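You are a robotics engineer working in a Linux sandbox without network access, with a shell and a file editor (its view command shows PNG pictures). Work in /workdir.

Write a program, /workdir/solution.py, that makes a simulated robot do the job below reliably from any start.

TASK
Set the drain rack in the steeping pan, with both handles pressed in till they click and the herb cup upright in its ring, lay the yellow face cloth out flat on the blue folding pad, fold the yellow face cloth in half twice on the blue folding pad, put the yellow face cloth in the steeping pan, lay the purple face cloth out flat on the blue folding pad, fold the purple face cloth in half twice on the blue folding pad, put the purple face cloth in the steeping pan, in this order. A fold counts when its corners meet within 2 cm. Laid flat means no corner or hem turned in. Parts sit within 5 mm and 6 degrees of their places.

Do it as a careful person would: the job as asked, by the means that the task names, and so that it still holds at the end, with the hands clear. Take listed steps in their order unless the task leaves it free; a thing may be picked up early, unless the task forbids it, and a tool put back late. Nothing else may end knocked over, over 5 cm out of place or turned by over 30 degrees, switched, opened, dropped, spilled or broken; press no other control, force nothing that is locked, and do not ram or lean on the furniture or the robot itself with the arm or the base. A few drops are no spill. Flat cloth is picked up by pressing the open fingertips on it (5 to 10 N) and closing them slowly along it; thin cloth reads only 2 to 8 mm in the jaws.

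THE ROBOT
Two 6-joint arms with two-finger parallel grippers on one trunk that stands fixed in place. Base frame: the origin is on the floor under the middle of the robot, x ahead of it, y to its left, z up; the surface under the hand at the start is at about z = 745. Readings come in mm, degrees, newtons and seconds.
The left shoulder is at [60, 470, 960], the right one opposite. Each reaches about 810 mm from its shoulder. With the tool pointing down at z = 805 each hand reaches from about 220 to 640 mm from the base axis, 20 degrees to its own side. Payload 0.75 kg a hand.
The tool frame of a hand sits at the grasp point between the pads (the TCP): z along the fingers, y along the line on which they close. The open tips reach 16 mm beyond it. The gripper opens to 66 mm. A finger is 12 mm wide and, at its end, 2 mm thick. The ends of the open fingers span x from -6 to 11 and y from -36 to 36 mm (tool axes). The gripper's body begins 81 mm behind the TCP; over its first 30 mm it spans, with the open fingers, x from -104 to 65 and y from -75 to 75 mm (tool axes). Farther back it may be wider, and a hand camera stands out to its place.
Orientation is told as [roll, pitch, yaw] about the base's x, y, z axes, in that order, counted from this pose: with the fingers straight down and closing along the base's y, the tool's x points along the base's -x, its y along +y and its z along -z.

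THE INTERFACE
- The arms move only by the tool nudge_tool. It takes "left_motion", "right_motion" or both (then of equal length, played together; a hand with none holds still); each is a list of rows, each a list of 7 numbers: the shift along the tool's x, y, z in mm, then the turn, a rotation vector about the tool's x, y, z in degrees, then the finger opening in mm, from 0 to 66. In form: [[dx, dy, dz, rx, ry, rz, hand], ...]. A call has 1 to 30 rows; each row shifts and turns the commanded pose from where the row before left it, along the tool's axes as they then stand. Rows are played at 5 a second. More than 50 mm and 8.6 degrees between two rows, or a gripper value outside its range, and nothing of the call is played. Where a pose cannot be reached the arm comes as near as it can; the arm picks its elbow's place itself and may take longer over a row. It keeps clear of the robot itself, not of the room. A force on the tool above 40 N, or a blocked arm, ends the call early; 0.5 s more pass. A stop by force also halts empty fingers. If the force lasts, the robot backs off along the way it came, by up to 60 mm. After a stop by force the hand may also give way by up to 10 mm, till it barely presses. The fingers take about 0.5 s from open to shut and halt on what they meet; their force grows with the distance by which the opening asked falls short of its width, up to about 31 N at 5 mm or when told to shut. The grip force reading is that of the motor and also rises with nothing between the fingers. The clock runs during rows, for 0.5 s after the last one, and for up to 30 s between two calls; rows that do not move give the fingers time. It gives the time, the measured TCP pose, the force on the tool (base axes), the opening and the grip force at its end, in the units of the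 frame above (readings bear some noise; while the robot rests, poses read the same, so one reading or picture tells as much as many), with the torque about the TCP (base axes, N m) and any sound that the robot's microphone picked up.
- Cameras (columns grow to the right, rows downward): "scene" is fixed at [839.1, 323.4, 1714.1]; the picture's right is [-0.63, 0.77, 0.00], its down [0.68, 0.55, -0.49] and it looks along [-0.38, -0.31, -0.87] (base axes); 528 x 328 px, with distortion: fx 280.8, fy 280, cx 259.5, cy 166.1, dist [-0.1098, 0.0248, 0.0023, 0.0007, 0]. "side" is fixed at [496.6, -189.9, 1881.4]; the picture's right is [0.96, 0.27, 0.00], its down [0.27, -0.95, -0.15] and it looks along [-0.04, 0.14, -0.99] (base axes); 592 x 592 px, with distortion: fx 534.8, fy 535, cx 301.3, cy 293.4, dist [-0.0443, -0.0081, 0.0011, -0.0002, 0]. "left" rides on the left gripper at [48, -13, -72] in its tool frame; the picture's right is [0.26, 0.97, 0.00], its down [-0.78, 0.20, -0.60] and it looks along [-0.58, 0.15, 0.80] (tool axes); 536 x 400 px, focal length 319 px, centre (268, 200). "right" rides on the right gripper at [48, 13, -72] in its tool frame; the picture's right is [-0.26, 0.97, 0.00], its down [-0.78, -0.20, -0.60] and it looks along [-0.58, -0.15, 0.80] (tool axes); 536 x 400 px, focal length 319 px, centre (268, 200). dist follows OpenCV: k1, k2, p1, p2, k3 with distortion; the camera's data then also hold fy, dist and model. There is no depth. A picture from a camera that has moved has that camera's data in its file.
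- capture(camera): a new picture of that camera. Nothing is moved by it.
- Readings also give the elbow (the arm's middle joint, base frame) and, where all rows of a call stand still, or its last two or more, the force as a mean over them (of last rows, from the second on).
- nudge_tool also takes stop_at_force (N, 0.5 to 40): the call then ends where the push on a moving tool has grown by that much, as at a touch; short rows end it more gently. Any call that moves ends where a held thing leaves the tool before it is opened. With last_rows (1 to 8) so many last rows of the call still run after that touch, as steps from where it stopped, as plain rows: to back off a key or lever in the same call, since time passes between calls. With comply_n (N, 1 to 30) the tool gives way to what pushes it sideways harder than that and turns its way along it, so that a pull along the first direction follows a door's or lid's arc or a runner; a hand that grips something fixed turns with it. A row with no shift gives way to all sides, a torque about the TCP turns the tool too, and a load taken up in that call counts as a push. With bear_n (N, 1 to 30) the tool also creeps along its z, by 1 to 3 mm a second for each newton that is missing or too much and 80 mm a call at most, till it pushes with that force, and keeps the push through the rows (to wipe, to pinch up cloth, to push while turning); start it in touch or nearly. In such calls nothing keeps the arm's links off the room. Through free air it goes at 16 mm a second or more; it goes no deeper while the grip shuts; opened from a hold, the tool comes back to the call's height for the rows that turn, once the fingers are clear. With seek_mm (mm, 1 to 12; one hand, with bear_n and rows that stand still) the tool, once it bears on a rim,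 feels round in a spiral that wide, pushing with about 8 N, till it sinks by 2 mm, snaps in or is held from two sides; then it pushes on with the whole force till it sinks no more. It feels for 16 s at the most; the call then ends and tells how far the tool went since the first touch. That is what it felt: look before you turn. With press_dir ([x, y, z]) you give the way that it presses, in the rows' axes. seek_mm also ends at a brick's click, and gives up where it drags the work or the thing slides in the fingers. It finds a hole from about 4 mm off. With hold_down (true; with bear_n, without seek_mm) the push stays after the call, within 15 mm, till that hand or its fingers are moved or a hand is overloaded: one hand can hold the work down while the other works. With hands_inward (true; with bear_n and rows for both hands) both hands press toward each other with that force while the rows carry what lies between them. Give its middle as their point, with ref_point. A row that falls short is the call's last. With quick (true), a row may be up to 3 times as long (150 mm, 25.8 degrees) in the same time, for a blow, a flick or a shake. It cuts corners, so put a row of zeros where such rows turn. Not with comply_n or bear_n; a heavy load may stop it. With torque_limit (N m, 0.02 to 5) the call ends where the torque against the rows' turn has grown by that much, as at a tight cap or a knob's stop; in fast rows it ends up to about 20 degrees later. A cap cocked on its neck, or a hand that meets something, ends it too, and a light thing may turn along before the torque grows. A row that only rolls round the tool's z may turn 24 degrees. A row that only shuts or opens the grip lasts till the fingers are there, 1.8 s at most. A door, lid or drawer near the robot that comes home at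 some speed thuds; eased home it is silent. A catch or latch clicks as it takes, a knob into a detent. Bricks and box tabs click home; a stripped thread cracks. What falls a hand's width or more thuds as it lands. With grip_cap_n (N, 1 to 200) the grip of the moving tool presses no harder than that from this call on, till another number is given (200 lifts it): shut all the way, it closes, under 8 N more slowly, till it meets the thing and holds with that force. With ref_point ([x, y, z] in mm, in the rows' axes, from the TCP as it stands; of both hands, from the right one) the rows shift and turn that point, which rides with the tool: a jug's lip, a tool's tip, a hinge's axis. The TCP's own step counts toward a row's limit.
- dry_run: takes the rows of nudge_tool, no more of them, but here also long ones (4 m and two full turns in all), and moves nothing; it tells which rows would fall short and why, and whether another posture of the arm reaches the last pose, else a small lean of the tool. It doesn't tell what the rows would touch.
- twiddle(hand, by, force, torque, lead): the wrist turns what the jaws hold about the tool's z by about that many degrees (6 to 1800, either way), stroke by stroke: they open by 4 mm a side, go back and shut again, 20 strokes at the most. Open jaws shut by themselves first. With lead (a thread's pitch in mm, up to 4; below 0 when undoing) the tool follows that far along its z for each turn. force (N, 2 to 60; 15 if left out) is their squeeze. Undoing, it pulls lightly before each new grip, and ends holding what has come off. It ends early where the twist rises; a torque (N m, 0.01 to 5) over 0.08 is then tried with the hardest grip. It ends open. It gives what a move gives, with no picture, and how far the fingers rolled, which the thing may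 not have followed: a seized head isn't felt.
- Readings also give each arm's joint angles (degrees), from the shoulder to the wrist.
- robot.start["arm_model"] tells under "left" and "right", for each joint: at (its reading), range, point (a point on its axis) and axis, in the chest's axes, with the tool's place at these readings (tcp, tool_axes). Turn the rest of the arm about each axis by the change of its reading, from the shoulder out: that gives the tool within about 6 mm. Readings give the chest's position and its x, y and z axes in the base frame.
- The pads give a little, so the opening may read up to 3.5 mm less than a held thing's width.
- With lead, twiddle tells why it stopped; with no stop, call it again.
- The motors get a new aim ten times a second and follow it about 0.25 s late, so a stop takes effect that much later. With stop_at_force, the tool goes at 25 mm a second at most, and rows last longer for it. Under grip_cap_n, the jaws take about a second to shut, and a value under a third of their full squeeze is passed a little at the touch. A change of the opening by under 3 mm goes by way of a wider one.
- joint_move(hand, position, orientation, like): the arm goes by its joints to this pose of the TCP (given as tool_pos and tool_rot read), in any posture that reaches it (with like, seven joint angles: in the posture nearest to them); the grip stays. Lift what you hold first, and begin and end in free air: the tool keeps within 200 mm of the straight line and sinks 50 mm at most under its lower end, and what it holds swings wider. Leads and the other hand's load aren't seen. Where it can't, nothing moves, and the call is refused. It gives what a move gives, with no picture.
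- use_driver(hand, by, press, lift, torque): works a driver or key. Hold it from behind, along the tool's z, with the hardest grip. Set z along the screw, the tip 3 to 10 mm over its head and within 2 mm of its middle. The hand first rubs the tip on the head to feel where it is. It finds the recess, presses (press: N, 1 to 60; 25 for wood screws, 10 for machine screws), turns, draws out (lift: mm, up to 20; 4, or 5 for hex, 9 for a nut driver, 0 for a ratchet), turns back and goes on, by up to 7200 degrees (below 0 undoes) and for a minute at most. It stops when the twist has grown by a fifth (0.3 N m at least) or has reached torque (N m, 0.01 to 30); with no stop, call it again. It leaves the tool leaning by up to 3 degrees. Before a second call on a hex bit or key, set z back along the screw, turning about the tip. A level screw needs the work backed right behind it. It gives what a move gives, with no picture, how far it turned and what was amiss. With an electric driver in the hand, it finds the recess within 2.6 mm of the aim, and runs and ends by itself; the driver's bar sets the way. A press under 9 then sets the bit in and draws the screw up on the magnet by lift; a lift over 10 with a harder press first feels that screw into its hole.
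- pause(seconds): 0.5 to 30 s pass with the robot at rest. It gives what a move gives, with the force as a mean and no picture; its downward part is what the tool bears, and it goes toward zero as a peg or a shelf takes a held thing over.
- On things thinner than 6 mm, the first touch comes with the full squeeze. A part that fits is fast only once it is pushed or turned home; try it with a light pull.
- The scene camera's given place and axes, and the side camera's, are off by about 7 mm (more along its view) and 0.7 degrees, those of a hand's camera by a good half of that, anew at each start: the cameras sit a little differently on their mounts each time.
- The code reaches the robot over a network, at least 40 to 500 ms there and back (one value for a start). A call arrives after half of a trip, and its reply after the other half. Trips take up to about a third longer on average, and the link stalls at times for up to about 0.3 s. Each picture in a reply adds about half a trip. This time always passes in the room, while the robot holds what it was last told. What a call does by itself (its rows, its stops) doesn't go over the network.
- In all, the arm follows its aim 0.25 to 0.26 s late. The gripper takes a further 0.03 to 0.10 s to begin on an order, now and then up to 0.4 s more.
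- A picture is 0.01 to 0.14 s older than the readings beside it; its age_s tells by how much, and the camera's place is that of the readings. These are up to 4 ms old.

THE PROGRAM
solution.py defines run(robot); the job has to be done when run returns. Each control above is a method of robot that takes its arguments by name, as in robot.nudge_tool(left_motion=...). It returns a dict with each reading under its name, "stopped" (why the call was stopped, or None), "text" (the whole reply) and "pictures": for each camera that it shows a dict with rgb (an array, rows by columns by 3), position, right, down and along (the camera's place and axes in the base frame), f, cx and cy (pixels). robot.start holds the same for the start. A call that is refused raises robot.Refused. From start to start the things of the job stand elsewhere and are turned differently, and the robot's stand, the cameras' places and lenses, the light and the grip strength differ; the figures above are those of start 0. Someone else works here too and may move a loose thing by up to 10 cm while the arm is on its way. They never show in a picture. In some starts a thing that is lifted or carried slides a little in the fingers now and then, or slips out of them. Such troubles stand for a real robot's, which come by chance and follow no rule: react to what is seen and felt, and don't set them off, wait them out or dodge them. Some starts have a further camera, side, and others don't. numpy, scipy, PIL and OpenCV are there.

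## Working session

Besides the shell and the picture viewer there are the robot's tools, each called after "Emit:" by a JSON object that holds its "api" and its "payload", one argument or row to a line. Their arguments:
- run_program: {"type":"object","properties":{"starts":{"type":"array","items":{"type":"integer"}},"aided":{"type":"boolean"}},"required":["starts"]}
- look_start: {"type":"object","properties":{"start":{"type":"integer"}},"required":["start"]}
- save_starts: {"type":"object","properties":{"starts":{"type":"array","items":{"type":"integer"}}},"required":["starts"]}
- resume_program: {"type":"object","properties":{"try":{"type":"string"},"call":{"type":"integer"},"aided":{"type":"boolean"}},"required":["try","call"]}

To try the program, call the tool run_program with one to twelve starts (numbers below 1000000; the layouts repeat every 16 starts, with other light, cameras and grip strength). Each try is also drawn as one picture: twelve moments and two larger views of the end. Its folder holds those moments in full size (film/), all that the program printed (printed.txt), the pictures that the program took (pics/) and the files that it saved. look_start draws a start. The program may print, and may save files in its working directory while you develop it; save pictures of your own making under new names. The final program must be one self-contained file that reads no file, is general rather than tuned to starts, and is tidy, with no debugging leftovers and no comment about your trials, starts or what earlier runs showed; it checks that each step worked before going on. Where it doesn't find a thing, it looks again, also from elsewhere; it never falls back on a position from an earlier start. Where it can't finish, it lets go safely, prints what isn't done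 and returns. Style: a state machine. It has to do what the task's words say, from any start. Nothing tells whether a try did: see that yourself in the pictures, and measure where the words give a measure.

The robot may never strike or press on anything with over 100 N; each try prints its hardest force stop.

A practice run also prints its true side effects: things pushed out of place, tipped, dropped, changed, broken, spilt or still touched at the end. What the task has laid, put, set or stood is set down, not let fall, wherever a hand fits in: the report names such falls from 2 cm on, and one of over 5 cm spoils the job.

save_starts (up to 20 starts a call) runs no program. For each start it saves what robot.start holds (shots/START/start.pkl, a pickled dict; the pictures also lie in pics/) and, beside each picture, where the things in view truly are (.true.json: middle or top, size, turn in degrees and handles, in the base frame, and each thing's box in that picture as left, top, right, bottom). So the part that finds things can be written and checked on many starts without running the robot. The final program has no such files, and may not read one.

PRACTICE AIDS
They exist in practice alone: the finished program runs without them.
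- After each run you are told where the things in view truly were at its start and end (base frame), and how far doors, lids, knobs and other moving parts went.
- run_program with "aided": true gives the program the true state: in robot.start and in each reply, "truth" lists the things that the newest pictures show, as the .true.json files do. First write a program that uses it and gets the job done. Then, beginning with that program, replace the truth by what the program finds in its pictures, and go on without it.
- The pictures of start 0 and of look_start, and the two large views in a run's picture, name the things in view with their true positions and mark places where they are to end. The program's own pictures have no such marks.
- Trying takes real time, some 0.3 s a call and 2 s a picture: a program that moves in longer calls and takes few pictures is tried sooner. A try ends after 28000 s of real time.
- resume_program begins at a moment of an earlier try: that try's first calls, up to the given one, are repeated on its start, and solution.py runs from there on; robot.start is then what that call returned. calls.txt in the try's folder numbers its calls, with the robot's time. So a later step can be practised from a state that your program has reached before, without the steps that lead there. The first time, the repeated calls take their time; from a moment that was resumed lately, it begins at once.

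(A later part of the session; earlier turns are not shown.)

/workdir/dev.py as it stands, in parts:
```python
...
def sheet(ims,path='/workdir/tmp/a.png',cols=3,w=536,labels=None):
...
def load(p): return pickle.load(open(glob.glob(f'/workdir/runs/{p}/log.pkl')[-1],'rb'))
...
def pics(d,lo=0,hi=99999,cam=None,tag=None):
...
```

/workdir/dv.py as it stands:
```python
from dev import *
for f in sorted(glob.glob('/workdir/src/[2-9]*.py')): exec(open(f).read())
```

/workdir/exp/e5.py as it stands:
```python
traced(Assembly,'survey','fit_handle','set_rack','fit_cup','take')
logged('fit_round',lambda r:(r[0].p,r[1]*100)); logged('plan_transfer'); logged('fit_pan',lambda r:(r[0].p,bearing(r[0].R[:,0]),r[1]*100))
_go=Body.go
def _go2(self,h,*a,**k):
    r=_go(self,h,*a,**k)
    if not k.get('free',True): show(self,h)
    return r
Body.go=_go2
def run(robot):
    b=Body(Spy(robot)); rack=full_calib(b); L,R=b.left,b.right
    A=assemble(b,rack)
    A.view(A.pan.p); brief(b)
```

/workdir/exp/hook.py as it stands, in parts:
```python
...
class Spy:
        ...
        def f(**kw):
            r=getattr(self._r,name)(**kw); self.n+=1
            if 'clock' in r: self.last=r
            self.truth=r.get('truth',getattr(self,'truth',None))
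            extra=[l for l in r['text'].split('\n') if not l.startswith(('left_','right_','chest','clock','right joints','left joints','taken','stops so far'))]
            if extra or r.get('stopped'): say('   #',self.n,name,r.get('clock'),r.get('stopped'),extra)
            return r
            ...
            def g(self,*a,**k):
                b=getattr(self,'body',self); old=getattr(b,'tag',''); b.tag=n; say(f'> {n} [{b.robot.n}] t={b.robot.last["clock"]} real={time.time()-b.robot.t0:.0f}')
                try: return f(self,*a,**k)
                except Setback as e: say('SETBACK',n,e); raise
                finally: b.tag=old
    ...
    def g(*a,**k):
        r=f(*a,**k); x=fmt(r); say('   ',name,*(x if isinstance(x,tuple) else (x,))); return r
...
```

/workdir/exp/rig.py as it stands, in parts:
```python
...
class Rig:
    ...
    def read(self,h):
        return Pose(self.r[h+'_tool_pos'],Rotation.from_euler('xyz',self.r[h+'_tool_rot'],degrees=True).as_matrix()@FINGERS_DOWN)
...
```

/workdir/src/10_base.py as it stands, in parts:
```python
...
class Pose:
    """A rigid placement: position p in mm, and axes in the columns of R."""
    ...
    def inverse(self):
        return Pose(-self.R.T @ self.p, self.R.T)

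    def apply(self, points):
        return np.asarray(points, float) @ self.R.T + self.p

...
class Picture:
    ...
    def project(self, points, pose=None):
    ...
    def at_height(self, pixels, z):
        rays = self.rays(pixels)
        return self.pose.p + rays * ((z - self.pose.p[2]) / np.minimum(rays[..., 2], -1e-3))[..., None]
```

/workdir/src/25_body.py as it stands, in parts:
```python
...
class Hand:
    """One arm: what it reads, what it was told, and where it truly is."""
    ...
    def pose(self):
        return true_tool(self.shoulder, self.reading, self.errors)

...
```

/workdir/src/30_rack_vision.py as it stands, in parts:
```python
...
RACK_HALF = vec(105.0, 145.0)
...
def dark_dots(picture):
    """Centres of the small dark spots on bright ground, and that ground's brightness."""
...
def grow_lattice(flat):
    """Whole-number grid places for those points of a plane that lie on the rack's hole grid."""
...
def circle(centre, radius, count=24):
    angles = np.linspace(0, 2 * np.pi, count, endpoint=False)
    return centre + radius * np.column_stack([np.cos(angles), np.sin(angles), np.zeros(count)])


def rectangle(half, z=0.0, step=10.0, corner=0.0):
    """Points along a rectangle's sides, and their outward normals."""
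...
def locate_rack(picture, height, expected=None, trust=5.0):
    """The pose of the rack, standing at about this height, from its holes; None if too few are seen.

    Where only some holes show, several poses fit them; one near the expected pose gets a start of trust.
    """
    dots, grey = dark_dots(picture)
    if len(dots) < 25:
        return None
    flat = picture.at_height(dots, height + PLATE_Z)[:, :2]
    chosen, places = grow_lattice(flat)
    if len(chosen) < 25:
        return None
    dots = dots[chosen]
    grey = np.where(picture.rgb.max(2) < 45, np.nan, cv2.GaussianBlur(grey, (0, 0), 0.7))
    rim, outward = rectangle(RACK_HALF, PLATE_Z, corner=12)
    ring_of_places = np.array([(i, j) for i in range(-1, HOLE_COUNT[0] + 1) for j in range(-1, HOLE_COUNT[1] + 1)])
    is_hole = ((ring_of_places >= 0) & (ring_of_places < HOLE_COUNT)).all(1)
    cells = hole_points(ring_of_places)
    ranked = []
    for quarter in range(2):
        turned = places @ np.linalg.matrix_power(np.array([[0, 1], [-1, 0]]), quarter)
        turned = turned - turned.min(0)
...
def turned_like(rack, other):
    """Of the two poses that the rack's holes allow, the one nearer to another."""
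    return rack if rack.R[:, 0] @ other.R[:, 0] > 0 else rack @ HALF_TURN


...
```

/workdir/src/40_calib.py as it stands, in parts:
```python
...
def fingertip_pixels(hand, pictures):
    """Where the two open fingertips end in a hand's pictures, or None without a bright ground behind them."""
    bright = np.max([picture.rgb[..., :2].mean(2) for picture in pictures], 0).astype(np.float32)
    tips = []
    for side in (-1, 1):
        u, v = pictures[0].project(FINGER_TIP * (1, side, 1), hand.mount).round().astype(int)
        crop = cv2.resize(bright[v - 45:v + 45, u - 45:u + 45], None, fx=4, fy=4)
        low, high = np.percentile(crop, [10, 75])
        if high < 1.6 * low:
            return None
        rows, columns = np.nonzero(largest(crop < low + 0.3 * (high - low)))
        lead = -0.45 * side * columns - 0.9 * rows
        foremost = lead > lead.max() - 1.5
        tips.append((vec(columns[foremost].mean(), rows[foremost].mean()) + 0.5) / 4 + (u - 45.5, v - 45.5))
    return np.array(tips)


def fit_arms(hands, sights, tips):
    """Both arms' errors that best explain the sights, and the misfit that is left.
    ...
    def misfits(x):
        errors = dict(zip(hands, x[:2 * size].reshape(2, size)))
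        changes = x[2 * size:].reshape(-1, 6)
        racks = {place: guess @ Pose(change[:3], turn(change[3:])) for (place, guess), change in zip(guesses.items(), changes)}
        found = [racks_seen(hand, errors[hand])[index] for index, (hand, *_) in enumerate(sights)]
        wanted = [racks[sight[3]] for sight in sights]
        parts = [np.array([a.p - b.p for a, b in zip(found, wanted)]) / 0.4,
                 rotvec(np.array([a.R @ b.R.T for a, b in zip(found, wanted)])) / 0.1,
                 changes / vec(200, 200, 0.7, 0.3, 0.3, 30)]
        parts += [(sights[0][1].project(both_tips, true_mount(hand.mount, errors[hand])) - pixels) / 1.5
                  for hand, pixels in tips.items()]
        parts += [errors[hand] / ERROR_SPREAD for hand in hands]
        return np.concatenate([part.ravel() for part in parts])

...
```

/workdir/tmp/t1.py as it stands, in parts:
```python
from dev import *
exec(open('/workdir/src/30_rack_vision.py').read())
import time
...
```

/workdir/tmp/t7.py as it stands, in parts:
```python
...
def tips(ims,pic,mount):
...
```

```bash
cd /workdir
./lg 008 4 1 39 150 | grep -v None | cut -c1-110; cat > tmp/t23.py <<'E'
from dv import *
for p in pics(4,hi=72,cam=('right','left')):
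    T=[t for t in p.e['truth'] if t['name']=='drain rack']; print(p.n,T[0]['centre'] if T else None,end='; ')
E
./py tmp/t23.py
```

```text
    locate_rack [535.1,52.6,756.1] [1.6,0.4,-87.1]
    locate_rack [535.0,56.1,752.7] [2.0,0.2,-86.9]
    locate_rack [549.0,34.6,742.5] [1.2,-1.6,-88.2]
    locate_rack [520.6,50.8,747.9] [-0.4,0.8,-85.5]
    locate_rack [529.3,51.8,748.4] [0.1,0.9,-85.9]
    locate_rack [523.3,36.7,753.2] [0.6,4.9,95.0]
    locate_rack [527.4,30.8,751.6] [0.7,5.2,94.8]
    locate_rack [540.5,35.9,766.9] [-0.7,4.2,94.5]
    locate_rack [529.5,59.1,742.1] [-5.0,0.4,-84.3]
    locate_rack [520.3,51.4,737.0] [-4.5,0.4,-84.7]
calib True 10 4.5 [542.8,48.9,749.1] [-0.3,0.4,-88.0]
[[1.0,nan,nan,2.0,nan,nan,nan,3.0,3.0,3.0],[30.0,nan,nan,28.0,29.0,nan,32.0,40.0,35.0,33.0]]
[-0.4,-0.1,-0.1,3.3,0.5,2.1,-0.4,2.3,-0.7,0.2,-0.4,-0.7,-0.5,5.4,-0.1,11.5,-0.2,-0.1,-0.1]
[-0.1,0.1,-0.5,0.8,2.5,0.2,0.4,-2.3,0.5,-0.1,-0.4,2.5,4.9,-3.9,5.3,13.0,-0.4,-0.2,0.5]
    locate_rack [542.9,48.3,748.2] [-0.1,0.6,-88.0]
    locate_rack [543.5,42.2,745.1] [0.1,0.2,-88.1]
    locate_rack [542.8,49.2,749.1] [-0.2,0.3,-88.0]
    locate_rack [542.6,50.0,749.7] [-0.5,0.3,-88.0]
    locate_rack [543.9,48.4,749.0] [-0.5,0.6,-88.1]
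    locate_rack [543.0,49.1,749.2] [-0.4,0.5,-88.0]
    locate_rack [543.2,48.9,749.0] [-0.3,0.5,-88.0]
    locate_rack [543.1,49.0,748.9] [-0.3,0.4,-88.0]
    locate_rack [543.2,49.0,748.9] [-0.3,0.4,-88.0]
    locate_rack [542.8,48.9,749.1] [0.4,0.3,92.0]
> survey [29] t=44.8 
    locate_rack [541.5,41.4,749.6] [0.0,0.5,-88.0]
    locate_rack [541.3,45.0,748.4] [-0.1,0.7,-88.0]
    locate_rack [541.5,47.6,747.4] [0.7,0.2,92.0]
    locate_rack [543.6,41.4,748.0] [0.0,0.5,-88.1]
    fit_pan [498.2,-276.6,749.0] 90.3 30.2
[326.0,-38.0,814.0] [372.0,228.0,814.0] [286.0,-344.0,803.0] [498.2,-276.6,749.0]
> fit_handle [41] t=62.3 
> take [41] t=62.3 
    fit_upright [325.8,-38.7,814.0] 0.6
    plan_transfer 15 58.4 54.4
5 [541.0, 38.0, 763.0]; 7 [541.0, 38.0, 763.0]; 9 [541.0, 38.0, 763.0]; 11 [541.0, 38.0, 763.0]; 13 [541.0, 38.0, 763.0]; 15 [541.0, 38.0, 763.0]; 18 [541.0, 38.0, 763.0]; 20 [541.0, 38.0, 763.0]; 22 [541.0, 38.0, 763.0]; 24 [541.0, 38.0, 763.0]; 26 [541.0, 38.0, 763.0]; 28 [541.0, 38.0, 763.0]; 31 [541.0, 38.0, 763.0]; 33 [541.0, 38.0, 763.0]; 35 [541.0, 38.0, 763.0]; 37 [541.0, 38.0, 763.0]; 39 [541.0, 38.0, 763.0]; 41 [541.0, 38.0, 763.0]; 43 [541.0, 38.0, 763.0]; 45 [541.0, 38.0, 763.0]; 50 [541.0, 38.0, 763.0]; 53 [541.0, 38.0, 763.0]; 66 [543.0, 39.0, 763.0]; 68 [543.0, 39.0, 763.0]; 70 [543.0, 39.0, 763.0]; 
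```

```bash
cd /workdir && cat > tmp/t24.py <<'E'
from dv import *
import time
def recal(d,verbose=True):
    st=pickle.load(open('shots/0/start.pkl','rb')); H={h:Hand(h,st) for h in ('left','right')}
    P=pics(d,hi=29,cam=('left','right'))
    for p in P:
        e=p.e['hands'][p.cam]; H[p.cam].mount=Pose(e['mp'],e['mR']); p.reading=Pose(e['rp'],e['rR'])
    return H,P
if __name__=='__main__':
    H,P=recal('008_start4'); ims=[]
    for p in P:
        r=locate_rack(p,749); im=p.rgb.copy()
        if r is not None:
            for q in p.project(r.apply(rectangle(RACK_HALF,10)[0])): cv2.circle(im,tuple(q.round().astype(int)),2,(255,0,0),-1)
        for q in dark_dots(p)[0]: cv2.circle(im,tuple(q.round().astype(int)),1,(0,255,0),-1)
        ims.append(im)
    sheet(ims,cols=4,w=380)
E
timeout 100 ./py tmp/t24.py
```

```text
(no output)
```

View /workdir/tmp/a.png

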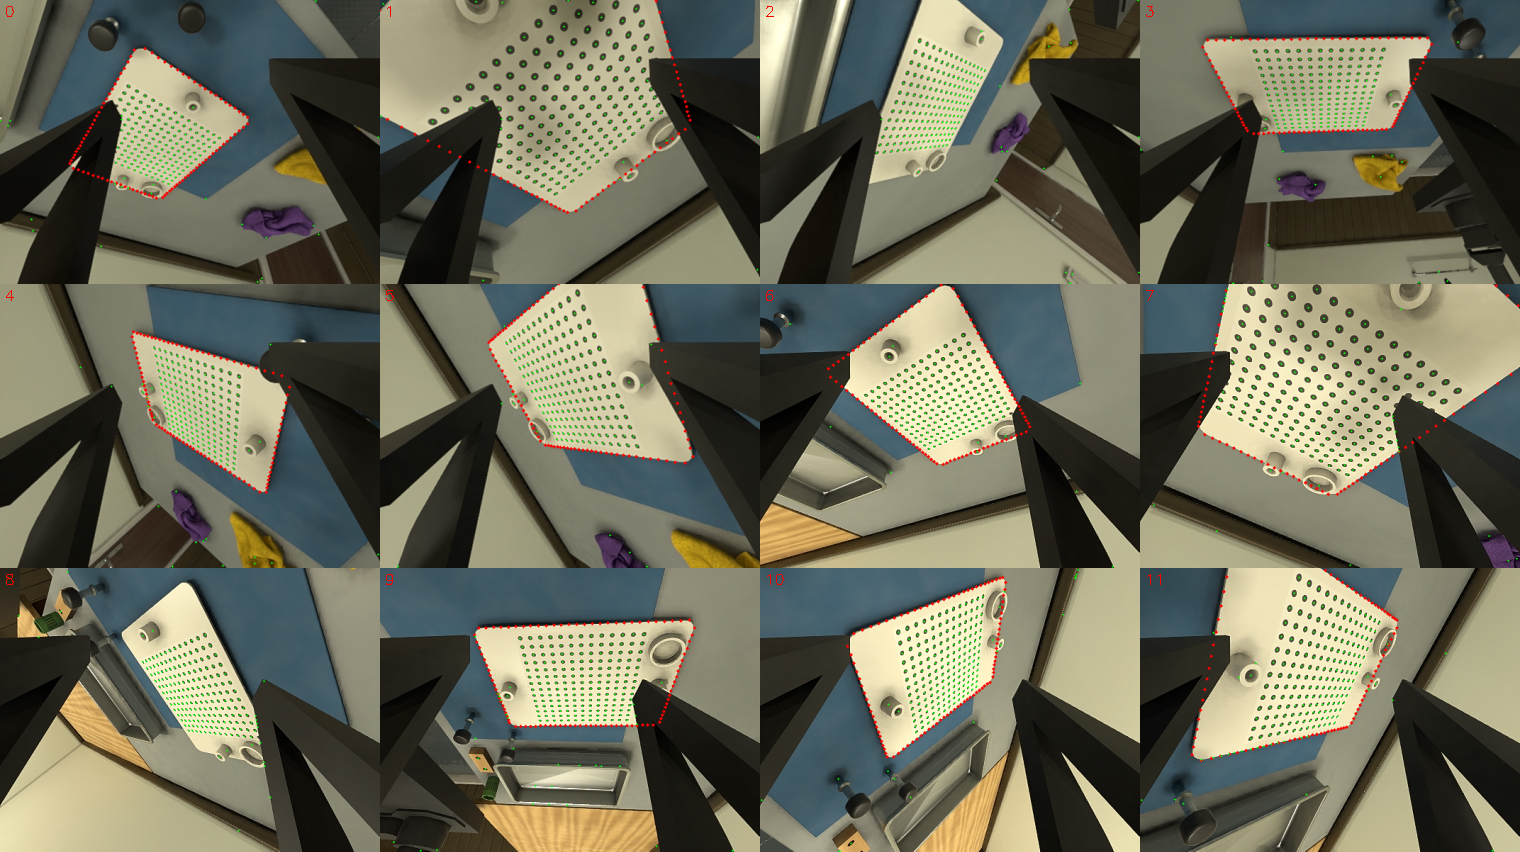

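```bash
cd /workdir && cat > tmp/t25.py <<'E'
from dv import *
import dv
exec(open('tmp/t24.py').read().split("if __name__")[0])
src=open('src/40_calib.py').read()
for d in ('008_start4','008_start9','008_start3'):
  H,P=recal(d); S=[]; rack=None
  for p in P:
    r=locate_rack(p,749)
    if r is None:
        dots,_=dark_dots(p); c,pl=grow_lattice(p.at_height(dots,759)[:,:2]); print('fail',p.n,len(dots),len(c),np.ptp(pl,axis=0) if len(c) else 0); continue
    rack=r if rack is None else turned_like(r,rack); S.append((H[p.cam],p,p.pose.inverse()@rack))
  hands=(H['left'],H['right']); tips={h:fingertip_pixels(h,[p for w,p,_ in S if w is h]) for h in hands}; print(np.array(list(tips.values())).ravel())
  for pr in ('0.7, 0.3, 0.3','1.5, 1.0, 1.0'):
    exec(src.replace('0.7, 0.3, 0.3',pr)); f=fit_arms(hands,[s+(0,) for s in S],tips); print(d,pr,round(f[0]),f[2].round(1)); print(np.array([f[1][h] for h in hands]).round(1))
E
timeout 100 ./py tmp/t25.py
```

```text
fail 9 201 183 [14. 12.]
fail 22 200 182 [12. 14.]Traceback (most recent call last):
  File "/workdir/tmp/t25.py", line 12, in <module>
    hands=(H['left'],H['right']); tips={h:fingertip_pixels(h,[p for w,p,_ in S if w is h]) for h in hands}; print(np.array(list(tips.values())).ravel())
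                                                                                                                  ~~~~~~~~^^^^^^^^^^^^^^^^^^^^^
ValueError: setting an array element with a sequence. The requested array has an inhomogeneous shape after 1 dimensions. The detected shape was (2,) + inhomogeneous part.
```

```bash
cd /workdir && python3 - <<'E'
p='src/30_rack_vision.py'; s=open(p).read()
s=s.replace("""    if len(chosen) < 25:
        return None
    dots = dots[chosen]
""","""    lined_up = ((places[:, None] == places[None]).sum(1) >= 2).all(1)
    dots, places = dots[chosen[lined_up]], places[lined_up]
    if len(dots) < 25:
        return None
""")
open(p,'w').write(s)
E
sed -i 's/print(np.array(list(tips.values())).ravel())/print([None if t is None else t.ravel().round(1) for t in tips.values()]); tips={h:t for h,t in tips.items() if t is not None}/' tmp/t25.py; timeout 100 ./py tmp/t25.py
```

```text
[None, array([157.9, 141.6, 380. ,  83.6])]
008_start4 0.7, 0.3, 0.3 42 [0.9 1.1 0.8 1.2 0.6 0.9 0.9 0.6 0.6 0.7 0.5 0.5]
[[-1.1 -0.1 -0.1  3.3  0.5  2.1 -1.5 -1.5 -0.7  0.1 -0.4 -0.6 -0.4  5.3 -0.3 11.9 -0.2 -0.1 -0.1]
 [-0.5 -0.1 -0.1  0.8  2.5  0.9  1.5  1.5 -0.7 -0.1 -0.3 -0.8  0.3 -0.5  5.4  4.2 -0.4 -0.1  0. ]]
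008_start4 1.5, 1.0, 1.0 38 [0.9 1.1 0.9 1.2 0.6 0.8 0.8 0.6 0.7 0.7 0.5 0.6]
[[-1.1 -0.1 -0.1  3.3  0.5  2.1 -1.5 -1.6  0.4  0.1 -0.2 -0.6 -0.5  5.3 -0.2 11.8 -0.2 -0.1 -0.1]
 [-0.5 -0.1 -0.1  0.8  2.5  1.   1.5  1.6  0.5 -0.1 -0.1 -0.8  0.2 -0.5  5.5  4.1 -0.4 -0.1  0. ]]
[array([179.6, 100.5, 381.3, 152.3]), array([171.2, 159.7, 380.8, 107.8])]
008_start9 0.7, 0.3, 0.3 35 [0.7 0.5 0.4 0.7 0.5 0.6 0.6 1.4 1.1 0.9 0.8 1.5]
[[ 0.3 -0.1  0.1 -1.3 -1.2  0.3 -0.1  0.8 -0.   0.  -0.  -0.5 -0.9 -4.   4.5 -5.4 -0.   0.3  0.1]
 [-0.5  0.3 -0.2  1.2  0.1  4.5  0.1 -0.8  0.5  0.1 -0.1 -0.1  0.2 -2.2  1.2 -1.6  0.4 -0.3 -0.1]]
008_start9 1.5, 1.0, 1.0 35 [0.7 0.5 0.4 0.7 0.5 0.6 0.6 1.4 1.1 0.9 0.8 1.5]
[[ 0.3 -0.1  0.1 -1.3 -1.3  0.3 -0.1  0.8  0.   0.  -0.  -0.5 -0.9 -4.   4.5 -5.4 -0.   0.3  0.1]
 [-0.5  0.3 -0.2  1.2  0.1  4.5  0.1 -0.8  0.5  0.1 -0.1 -0.1  0.2 -2.2  1.2 -1.6  0.4 -0.3 -0.1]]
[array([151. , 111.7, 371.5, 165.6]), array([153.5, 154.1, 376.9,  97.3])]
008_start3 0.7, 0.3, 0.3 18 [0.6 0.6 0.4 0.4 0.5 1.  0.4 0.2 0.8 0.8 0.7 0.8]
[[-1.   0.1 -0.3  2.8 -1.7 -1.1 -0.6 -3.2 -0.1  0.1  0.  -0.6 -0.5  1.3 -1.6  2.2 -0.   0.2  0.1]
 [ 0.4  0.  -0.3 -1.9 -0.7  1.8  0.6  3.2  0.  -0.   0.1 -0.3  0.3  0.6  1.4  5.1 -0.1 -0.   0.1]]
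008_start3 1.5, 1.0, 1.0 18 [0.6 0.6 0.4 0.4 0.5 1.  0.4 0.2 0.8 0.8 0.7 0.8]
[[-1.   0.1 -0.3  2.8 -1.7 -1.1 -0.6 -3.2 -0.3  0.1  0.  -0.6 -0.5  1.3 -1.6  2.2 -0.   0.2  0.1]
 [ 0.4  0.  -0.3 -1.9 -0.7  1.8  0.6  3.2 -0.1 -0.1  0.1 -0.3  0.3  0.6  1.4  5.1 -0.1 -0.   0.1]]
```

```bash
cd /workdir && sed -i 's/np.percentile(crop, \[10, 75\])/np.percentile(crop, [8, 90])/; s/0.7, 0.3, 0.3, 30/1.0, 0.5, 0.5, 30/' src/40_calib.py && cat > tmp/t25.py <<'E'
from dv import *
exec(open('tmp/t24.py').read().split("if __name__")[0])
ims=[]
for d in sorted(glob.glob('runs/008*'))+sorted(glob.glob('runs/007*')):
  H,P=recal(d[5:]); S=[]; rack=None
  for p in P:
    r=locate_rack(p,749)
    if r is None: print('fail',p.n); continue
    rack=r if rack is None else turned_like(r,rack); S.append((H[p.cam],p,p.pose.inverse()@rack))
  hands=(H['left'],H['right']); tips={h:fingertip_pixels(h,[p for w,p,_ in S if w is h]) for h in hands}
  for h in hands:
    im=np.max([p.rgb for w,p,_ in S if w is h],0)
    for q in ([] if tips[h] is None else tips[h]): cv2.circle(im,tuple(q.round().astype(int)),2,(255,0,0),-1)
    ims.append(im[50:210,110:430])
  tips={h:t for h,t in tips.items() if t is not None}
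  f=fit_arms(hands,[s+(0,) for s in S],tips); g=fit_arms(hands,[s+(0,) for s in S],{}); print(d,len(tips),round(f[0]),round(g[0]),np.array([f[1][h][13:16] for h in hands]).ravel().round(1),np.array([g[1][h][13:16] for h in hands]).ravel().round(1))
sheet(ims,cols=4,w=320)
E
timeout 200 ./py tmp/t25.py
```

```text
runs/008_start0 2 30 25 [-0.6  4.5  0.1  1.4  1.  -6.5] [-1.1  4.1  0.7  1.5  1.  -6.6]
runs/008_start1 2 36 28 [ 0.2  2.3  1.8  1.3  0.2 -1.8] [ 0.6  2.1  3.1  1.3  0.3 -2.2]
runs/008_start2 2 46 35 [-1.8 -2.8  3.6  0.4 -2.8 -5. ] [-1.1 -3.   4.2  0.1 -2.5 -5.9]
runs/008_start3 2 19 15 [ 1.3 -1.6  2.2  0.5  1.4  5.4] [ 1.5 -1.9  2.9  0.5  1.7  4.5]
runs/008_start4 1 40 38 [ 5.3 -0.3 11.8 -0.5  5.5  4.2] [ 5.3 -0.3 11.8 -0.4  5.8  3.9]
runs/008_start6 2 40 27 [-3.9 -2.7 -5.2 -3.4 -4.6  1.8] [-3.2 -3.7 -3.9 -3.6 -4.3  1.2]
runs/008_start7 2 33 17 [-0.   1.   7.5 -0.5 -3.7  6.9] [-0.3 -0.   7.6 -0.3 -3.1  6.2]
runs/008_start9 2 35 22 [-4.   4.5 -5.4 -2.2  1.2 -1.6] [-4.1  3.1 -4.4 -2.3  1.4 -2. ]
runs/007_start0 2 27 23 [-0.6  4.5  0.2  1.3  1.  -6.3] [-1.   4.   0.9  1.4  1.  -6.3]
runs/007_start1 2 36 28 [ 0.2  2.5  1.6  1.4  0.2 -1.9] [ 0.8  2.1  2.7  1.4  0.3 -2.3]
runs/007_start5 2 32 27 [ 1.9  1.5  9.   1.4 -3.6 -4.3] [ 1.4  1.6  9.3  1.5 -3.3 -4.8]
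runs/007_start8 2 32 26 [-3.6  1.2  0.5 -3.5 -1.8 -2.5] [-4.   1.2  0.9 -3.1 -1.8 -3.1]
```

View /workdir/tmp/a.png

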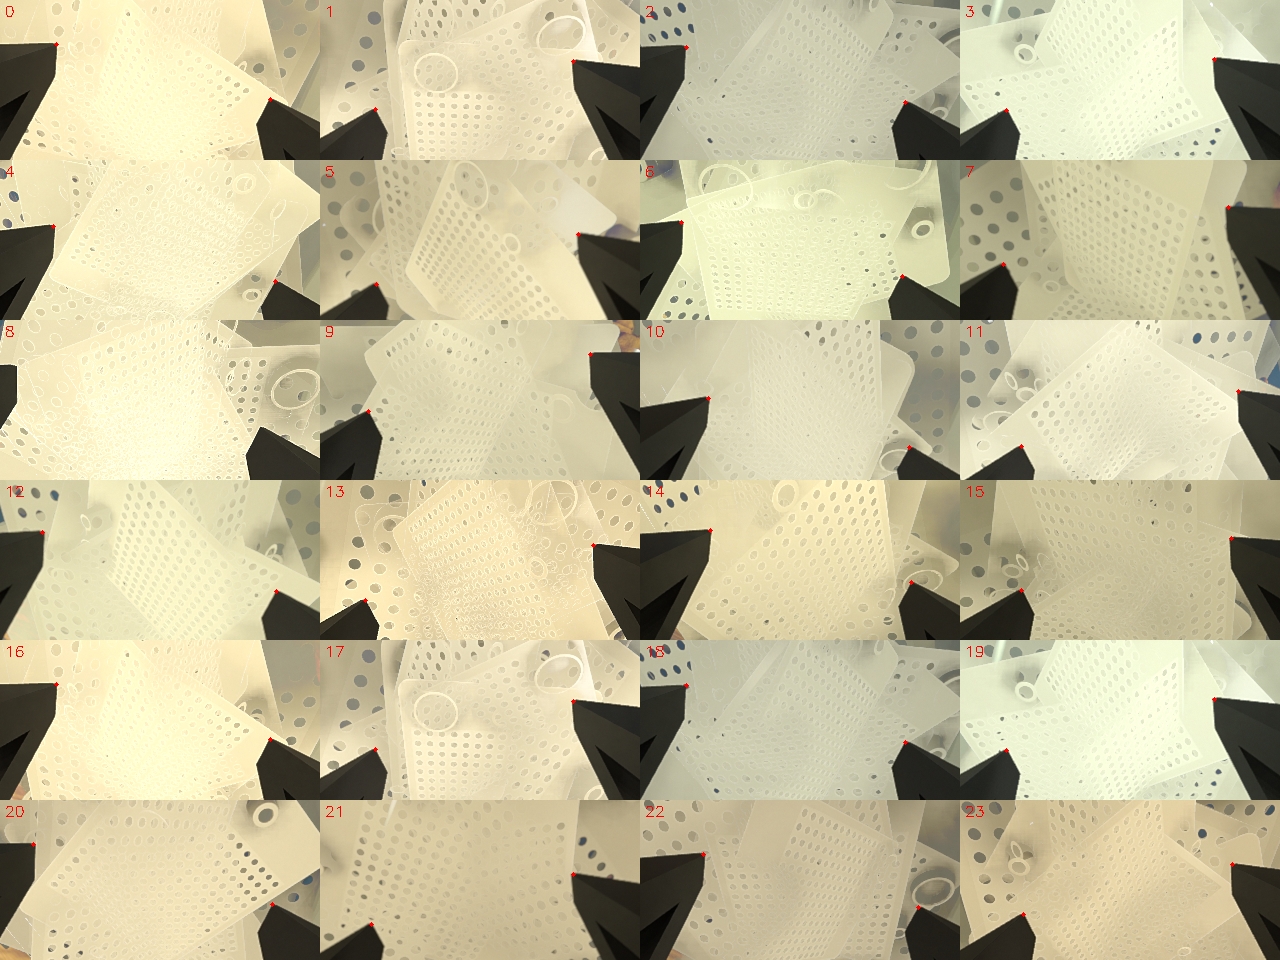

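```bash
cd /workdir; ls; wc -l src/*.py exp/*.py
```

```text
__pycache__
dev.py
dv.py
ex.sh
exp
lg
pics
py
runs
shots
solution.py
src
start0
tmp
  110 src/10_base.py
   54 src/20_kin.py
  199 src/25_body.py
  153 src/30_rack_vision.py
   75 src/35_colour.py
  106 src/40_calib.py
  140 src/45_parts.py
   45 src/50_grasp.py
  263 src/60_assembly.py
   29 exp/e1.py
   19 exp/e2.py
   16 exp/e3.py
   41 exp/e4.py
   12 exp/e5.py
   74 exp/hook.py
   59 exp/rig.py
 1395 total
```

```bash
cd /workdir; cat src/10_base.py src/20_kin.py src/25_body.py
```

```text
import math

import cv2
import numpy as np
from scipy import ndimage
from scipy.optimize import least_squares
from scipy.spatial.transform import Rotation

UP = np.array([0.0, 0.0, 1.0])
FINGERS_DOWN = np.diag([-1.0, 1.0, -1.0])


# ---------------------------------------------------------------- geometry

def vec(*values):
    return np.array(values, float)


def norm(v):
    return float(np.linalg.norm(v))


def unit(v):
    v = np.asarray(v, float)
    return v / max(norm(v), 1e-9)


def heading(degrees):
    return vec(math.cos(math.radians(degrees)), math.sin(math.radians(degrees)), 0.0)


def bearing(v):
    return math.degrees(math.atan2(v[1], v[0]))


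def wrap(degrees, period=360.0):
    return (degrees + period / 2) % period - period / 2


def turn(rotvec_degrees):
    return cv2.Rodrigues(np.radians(np.asarray(rotvec_degrees, float)))[0]


def rotvec(matrix):
    return Rotation.from_matrix(matrix).as_rotvec(degrees=True)


class Pose:
    """A rigid placement: position p in mm, and axes in the columns of R."""

    def __init__(self, p, R):
        self.p = np.array(p, float)
        self.R = np.array(R, float)

    def __matmul__(self, other):
        return Pose(self.p + self.R @ other.p, self.R @ other.R)

    def inverse(self):
        return Pose(-self.R.T @ self.p, self.R.T)

    def apply(self, points):
        return np.asarray(points, float) @ self.R.T + self.p

    def shifted(self, shift):
        return Pose(self.p + shift, self.R)

    def toward(self, other, share):
        return Pose(self.p + share * (other.p - self.p), turn(share * rotvec(other.R @ self.R.T)) @ self.R)


def tilted(azimuth, lean):
    """Tool axes with the fingers leant from straight down toward an azimuth, closing level across it."""
    return turn(UP * azimuth) @ turn([0, -lean, 0]) @ FINGERS_DOWN


def angle_about(axis, a, b):
    return math.degrees(math.atan2(np.cross(a, b) @ axis, a @ b))


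class Picture:
    """An image with its lens and the pose of its camera (x right, y down, z along)."""

    def __init__(self, data):
        self.rgb = np.ascontiguousarray(data["rgb"], np.uint8)
        axes = np.column_stack([data["right"], data["down"], data["along"]])
        self.pose = Pose(data["position"], Rotation.from_matrix(axes).as_matrix())
        self.K = np.array([[data["f"], 0, data["cx"] - 0.5], [0, data.get("fy", data["f"]), data["cy"] - 0.5], [0, 0, 1]])
        self.dist = np.array(data.get("dist", np.zeros(5)), float)

    def project(self, points, pose=None):
        pose = pose or self.pose
        q = (np.asarray(points, float) - pose.p) @ pose.R
        xy = q[..., :2] / np.maximum(q[..., 2:], 1.0)
        if self.dist.any():
            k1, k2, p1, p2, k3 = self.dist
            x, y = xy[..., 0], xy[..., 1]
            r2 = np.minimum(x * x + y * y, 2.0)
            gain = 1 + r2 * (k1 + r2 * (k2 + r2 * k3))
            xy = np.stack([x * gain + 2 * p1 * x * y + p2 * (r2 + 2 * x * x),
                           y * gain + p1 * (r2 + 2 * y * y) + 2 * p2 * x * y], -1)
        return xy * np.diag(self.K)[:2] + self.K[:2, 2]

    def rays(self, pixels):
        pixels = np.asarray(pixels, float)
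        xy = cv2.undistortPoints(pixels.reshape(-1, 1, 2), self.K, self.dist).reshape(pixels.shape)
        return np.concatenate([xy, np.ones(pixels.shape[:-1] + (1,))], -1) @ self.pose.R.T

    def at_height(self, pixels, z):
        rays = self.rays(pixels)
        return self.pose.p + rays * ((z - self.pose.p[2]) / np.minimum(rays[..., 2], -1e-3))[..., None]


# ---------------------------------------------------------------- the arm's build

UPPER_ARM, FOREARM, HAND_LENGTH = 305.9, 300.0, 199.7


def arm_frames(shoulder, tool):
    """A point on each of the six joints and its axis, with the elbow up."""
    wrist = tool.p - HAND_LENGTH * tool.R[:, 2]
    span = min(norm(wrist - shoulder), UPPER_ARM + FOREARM - 0.1)
    out = unit(wrist - shoulder)
    side = unit(np.cross(UP, out))
    along = (UPPER_ARM ** 2 - FOREARM ** 2 + span ** 2) / (2 * span)
    elbow = shoulder + along * out + math.sqrt(max(UPPER_ARM ** 2 - along ** 2, 0)) * np.cross(out, side)
    forearm = unit(wrist - elbow)
    pitch = unit(np.cross(forearm, tool.R[:, 2]))
    return (np.array([shoulder, shoulder, elbow, wrist, wrist, wrist]),
            np.array([UP, side, side, forearm, pitch, tool.R[:, 2]]))


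def swung(shoulder, tool, degrees):
    """The tool's pose after each joint has turned by so many degrees."""
    points, axes = arm_frames(shoulder, tool)
    p, R = tool.p, tool.R
    for point, axis, angle in zip(points[::-1], axes[::-1], degrees[::-1]):
        step = turn(axis * angle)
        p, R = point + step @ (p - point), step @ R
    return Pose(p, R)


def joint_steps(shoulder, tool, goal):
    """The joints' turns, in degrees, that lead from a tool pose to one nearby."""
    points, axes = arm_frames(shoulder, tool)
    jacobian = np.vstack([np.cross(axes, tool.p - points).T / HAND_LENGTH, axes.T])
    gap = np.concatenate([np.degrees(goal.p - tool.p) / HAND_LENGTH, rotvec(goal.R @ tool.R.T)])
    return np.linalg.solve(jacobian.T @ jacobian + 1e-4 * np.eye(6), jacobian.T @ gap)


# An arm's errors: six joint zeros, the foot's shift and tilt, two link lengths, the camera's shift and turn.
ERROR_SPREAD = vec(1, 0.5, 0.6, 2.5, 2, 2, 4, 4, 2.5, 0.4, 0.4, 1, 1, 3, 3, 4, 0.25, 0.25, 0.25)


def true_tool(shoulder, reading, errors):
    """Where the tool truly is when the motors give this reading."""
    points, axes = arm_frames(shoulder, reading)
    tool = swung(shoulder, reading, errors[:6])
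    tilt = turn([errors[9], errors[10], 0])
    longer = errors[11] * unit(points[2] - shoulder) + errors[12] * axes[3]
    return Pose(shoulder + errors[6:9] + tilt @ (tool.p + longer - shoulder), tilt @ tool.R)


def true_mount(mount, errors):
    return mount @ Pose(errors[13:16], turn(errors[16:19]))


# ---------------------------------------------------------------- moving

OPEN = 66.0
FINGER_TIP = vec(7.7, 33.4, 17.0)
TIP_MIDDLE = vec(3.5, 0.0, 16.5)
FRICTION = vec(0.18, 1.15, 0.62, 0.2, 0.33, 0.28)
LONGEST = 582.0


class Hand:
    """One arm: what it reads, what it was told, and where it truly is."""

    def __init__(self, side, start):
        self.side = side
        self.sign = 1 if side == "left" else -1
        self.shoulder = vec(*start["arm_model"][side]["point"][1]) + start["chest position"]
        self.errors = np.zeros(len(ERROR_SPREAD))
        self.friction = FRICTION.copy()
        self.droop = vec(0, -0.25, -0.1, 0, 0.05, 0)
        self.way = np.zeros(6)
        self.take(start)
        self.command = self.reading
        self.mount = self.reading.inverse() @ Picture(start["pictures"][side]).pose
        self.asked = min(self.opening, OPEN)
        self.goal = self.pose

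    def take(self, reply):
        angles = Rotation.from_euler("xyz", reply[self.side + "_tool_rot"], degrees=True)
        self.reading = Pose(reply[self.side + "_tool_pos"], angles.as_matrix() @ FINGERS_DOWN)
        self.opening = float(reply[self.side + "_opening"])
        self.force = vec(*reply.get(self.side + "_mean force", reply[self.side + "_ft_force"]))

    @property
    def pose(self):
        return true_tool(self.shoulder, self.reading, self.errors)

    def reading_for(self, pose):
        reading = pose
        for _ in range(4):
            found = true_tool(self.shoulder, reading, self.errors)
            reading = Pose(reading.p + pose.p - found.p, pose.R @ found.R.T @ reading.R)
        return reading

    def stretch(self, pose):
        """How far the wrist would be from the shoulder."""
        return norm(pose.p - HAND_LENGTH * pose.R[:, 2] - self.shoulder)

    def margin(self, pose):
        """How far a pose lies inside what the arm does with ease, in mm or degrees; below zero it lies outside."""
        points, axes = arm_frames(self.shoulder, pose)
        bend = angle_about(axes[4], axes[3], axes[5])
        return min(LONGEST - self.stretch(pose), norm((points[3] - self.shoulder)[:2]) - 150, bend - 20, 118 - bend,
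                   120 - abs(angle_about(axes[3], axes[1], axes[4])), 160 - abs(angle_about(axes[5], axes[4], pose.R[:, 1])))

    def within_reach(self, pose):
        """The pose, drawn level toward the shoulder as far as the arm is too short for it."""
        wrist = pose.p - HAND_LENGTH * pose.R[:, 2] - self.shoulder
        excess = norm(wrist[:2]) - math.sqrt(max((LONGEST + 3) ** 2 - wrist[2] ** 2, 0))
        return pose.shifted(-max(excess, 0) * unit(wrist * (1, 1, 0)))

    def between(self, a, b, count):
        """Poses from one to another; the tool swings about the upright the way that its wrist can go."""
        facings = [bearing(np.cross(pose.R[:, 1], UP)) for pose in (a, b)]
        outward = [bearing(pose.p - self.shoulder) for pose in (a, b)]
        swing = wrap(facings[1] - outward[1]) - wrap(facings[0] - outward[0]) + wrap(outward[1] - outward[0])
        unswung = Pose(b.p, turn(-UP * swing) @ b.R)
        poses = [(a.toward(unswung, share), share) for share in np.linspace(0, 1, count + 1)[1:]]
        return [Pose(pose.p, turn(UP * swing * share) @ pose.R) for pose, share in poses]

    def row_to(self, command, opening):
        step = self.command.inverse() @ command
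        shift, spin = step.p, rotvec(step.R)
        shift, spin = shift * min(1, 49.5 / max(norm(shift), 1)), spin * min(1, 8.5 / max(norm(spin), 1))
        self.command = self.command @ Pose(shift, turn(spin))
        self.asked = float(np.clip(opening, 0, OPEN))
        return [*map(float, shift), *map(float, spin), self.asked]

    def commands(self, poses, ease):
        """Commands that lead each joint by its friction, and at last let it rest where it is wanted."""
        result, before = [], self.reading
        for pose in poses:
            wanted = self.reading_for(pose)
            steps = joint_steps(self.shoulder, before, wanted)
            if np.abs(steps).max() > 0.02 or not result:
                self.way = np.clip(steps / 0.08, -1, 1)
            result.append(swung(self.shoulder, wanted, self.droop + self.friction * self.way))
            before = wanted
        self.goal = poses[-1]
        return result + ([result[-1], swung(self.shoulder, before, self.droop)] if ease else [])

    def learn(self):
        """After a free move, correct each joint's lead by what it fell short."""
        short = np.clip(joint_steps(self.shoulder, self.reading, self.reading_for(self.goal)), -1, 1)
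        self.droop = np.clip(self.droop + 0.4 * short, -2.5, 2.5)
        self.friction = np.clip(self.friction + 0.3 * short * self.way, 0.3 * FRICTION, 2 * FRICTION)

    def aim(self, point, lean, toward=0.0, twist=0.0):
        """Tool axes at a point: leant away from the shoulder, that lean swung by toward, the tool turned by twist."""
        outward = bearing(point - self.shoulder)
        return turn(heading(outward + toward + 90) * -lean) @ turn(UP * (outward + twist)) @ FINGERS_DOWN

    def viewpoint(self, point, distance, lean=0.0, toward=0.0, twist=0.0):
        """A pose from which the camera sees a point between the fingertips, leant more if the arm is too short."""
        sight = unit(TIP_MIDDLE - self.mount.p)
        while True:
            R = self.aim(point, lean, toward, twist)
            pose = Pose(point - R @ (self.mount.p + sight * distance), R)
            if self.stretch(pose) < LONGEST - 10 or lean > 60:
                return pose
            lean, toward = lean + 2, toward * 0.95


class Body:
    """Both arms and the cameras."""

    def __init__(self, robot):
        self.robot = robot
        self.left, self.right = Hand("left", robot.start), Hand("right", robot.start)
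        self.hands = (self.left, self.right)
        self.fixed = {name: Pose(np.zeros(3), np.eye(3)) for name in ("scene", "side") if name in robot.start["pictures"]}
        self.heard = ""

    def other(self, hand):
        return self.right if hand is self.left else self.left

    def play(self, rows, **options):
        """Play rows for each hand named; tells why they were stopped, if they were."""
        for first in range(0, len(next(iter(rows.values()))), 30):
            motions = {hand.side + "_motion": part[first:first + 30] for hand, part in rows.items()}
            reply = self.robot.nudge_tool(**motions, **options)
            self.heard += reply["text"]
            for hand in self.hands:
                hand.take(reply)
            if reply["stopped"]:
                for hand in rows:
                    hand.command, hand.goal = hand.reading, hand.pose
                return reply["stopped"]
        return None

    def travel(self, ways, speed=170.0, spin=30.0, opening=None, ease=True, free=True, **options):
        """Lead each hand through its poses; the hands keep in step."""
        starts = {hand: hand.pose for hand in ways}
        tracks = {hand: [] for hand in ways}
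        for leg in range(max(map(len, ways.values()))):
            ends = {hand: way[min(leg, len(way) - 1)] for hand, way in ways.items()}
            seconds = 0.2
            for hand in ways:
                first = hand.between(starts[hand], ends[hand], 4)[0]
                seconds = max(seconds, 4 * norm(first.p - starts[hand].p) / speed,
                              4 * norm(rotvec(first.R @ starts[hand].R.T)) / spin)
            for hand in ways:
                tracks[hand] += map(hand.within_reach, hand.between(starts[hand], ends[hand], math.ceil(5 * seconds)))
            starts = ends
        rows = {hand: [hand.row_to(command, hand.asked if opening is None else opening)
                       for command in hand.commands(track, ease)] for hand, track in tracks.items()}
        stopped = self.play(rows, **options)
        if ease and free and not stopped:
            for hand in ways:
                hand.learn()
        return stopped

    def go(self, hand, *poses, **options):
        return self.travel({hand: poses}, **options)

    def settle(self, goals, within=1.0, tries=3):
        """Repeat the last bit of a free move until the hands are where they should be."""
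        for _ in range(tries):
            off = {hand: [pose] for hand, pose in goals.items() if norm((hand.pose.p - pose.p) * (1, 1, 0.3)) > within}
            if not off:
                break
            self.travel(off)

    def reset(self, hand, pose):
        """Go to a pose in free air by the joints, which also tells the command exactly."""
        command = hand.reading_for(pose)
        angles = Rotation.from_matrix(command.R @ FINGERS_DOWN).as_euler("xyz", degrees=True)
        reply = self.robot.joint_move(hand=hand.side, position=command.p.tolist(), orientation=angles.tolist())
        for each in self.hands:
            each.take(reply)
        hand.command, hand.goal = (hand.reading, hand.pose) if reply["stopped"] else (command, pose)

    def grip(self, hands, opening, seconds=0.2, **options):
        count = max(1, round(5 * seconds))
        return self.play({hand: [hand.row_to(hand.command, width) for width in np.linspace(hand.asked, opening, count + 1)[1:]]
                          for hand in hands}, **options)

    def look(self, source):
        """A new picture from a hand or a fixed camera, placed in the true frame."""
        if isinstance(source, str):
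            picture = Picture(self.robot.capture(camera=source)["pictures"][source])
            picture.pose = picture.pose @ self.fixed[source]
            return picture
        picture = Picture(self.robot.capture(camera=source.side)["pictures"][source.side])
        source.reading = picture.reading = picture.pose @ source.mount.inverse()
        picture.tool, picture.opening = source.pose, source.opening
        picture.pose = picture.tool @ true_mount(source.mount, source.errors)
        return picture
```

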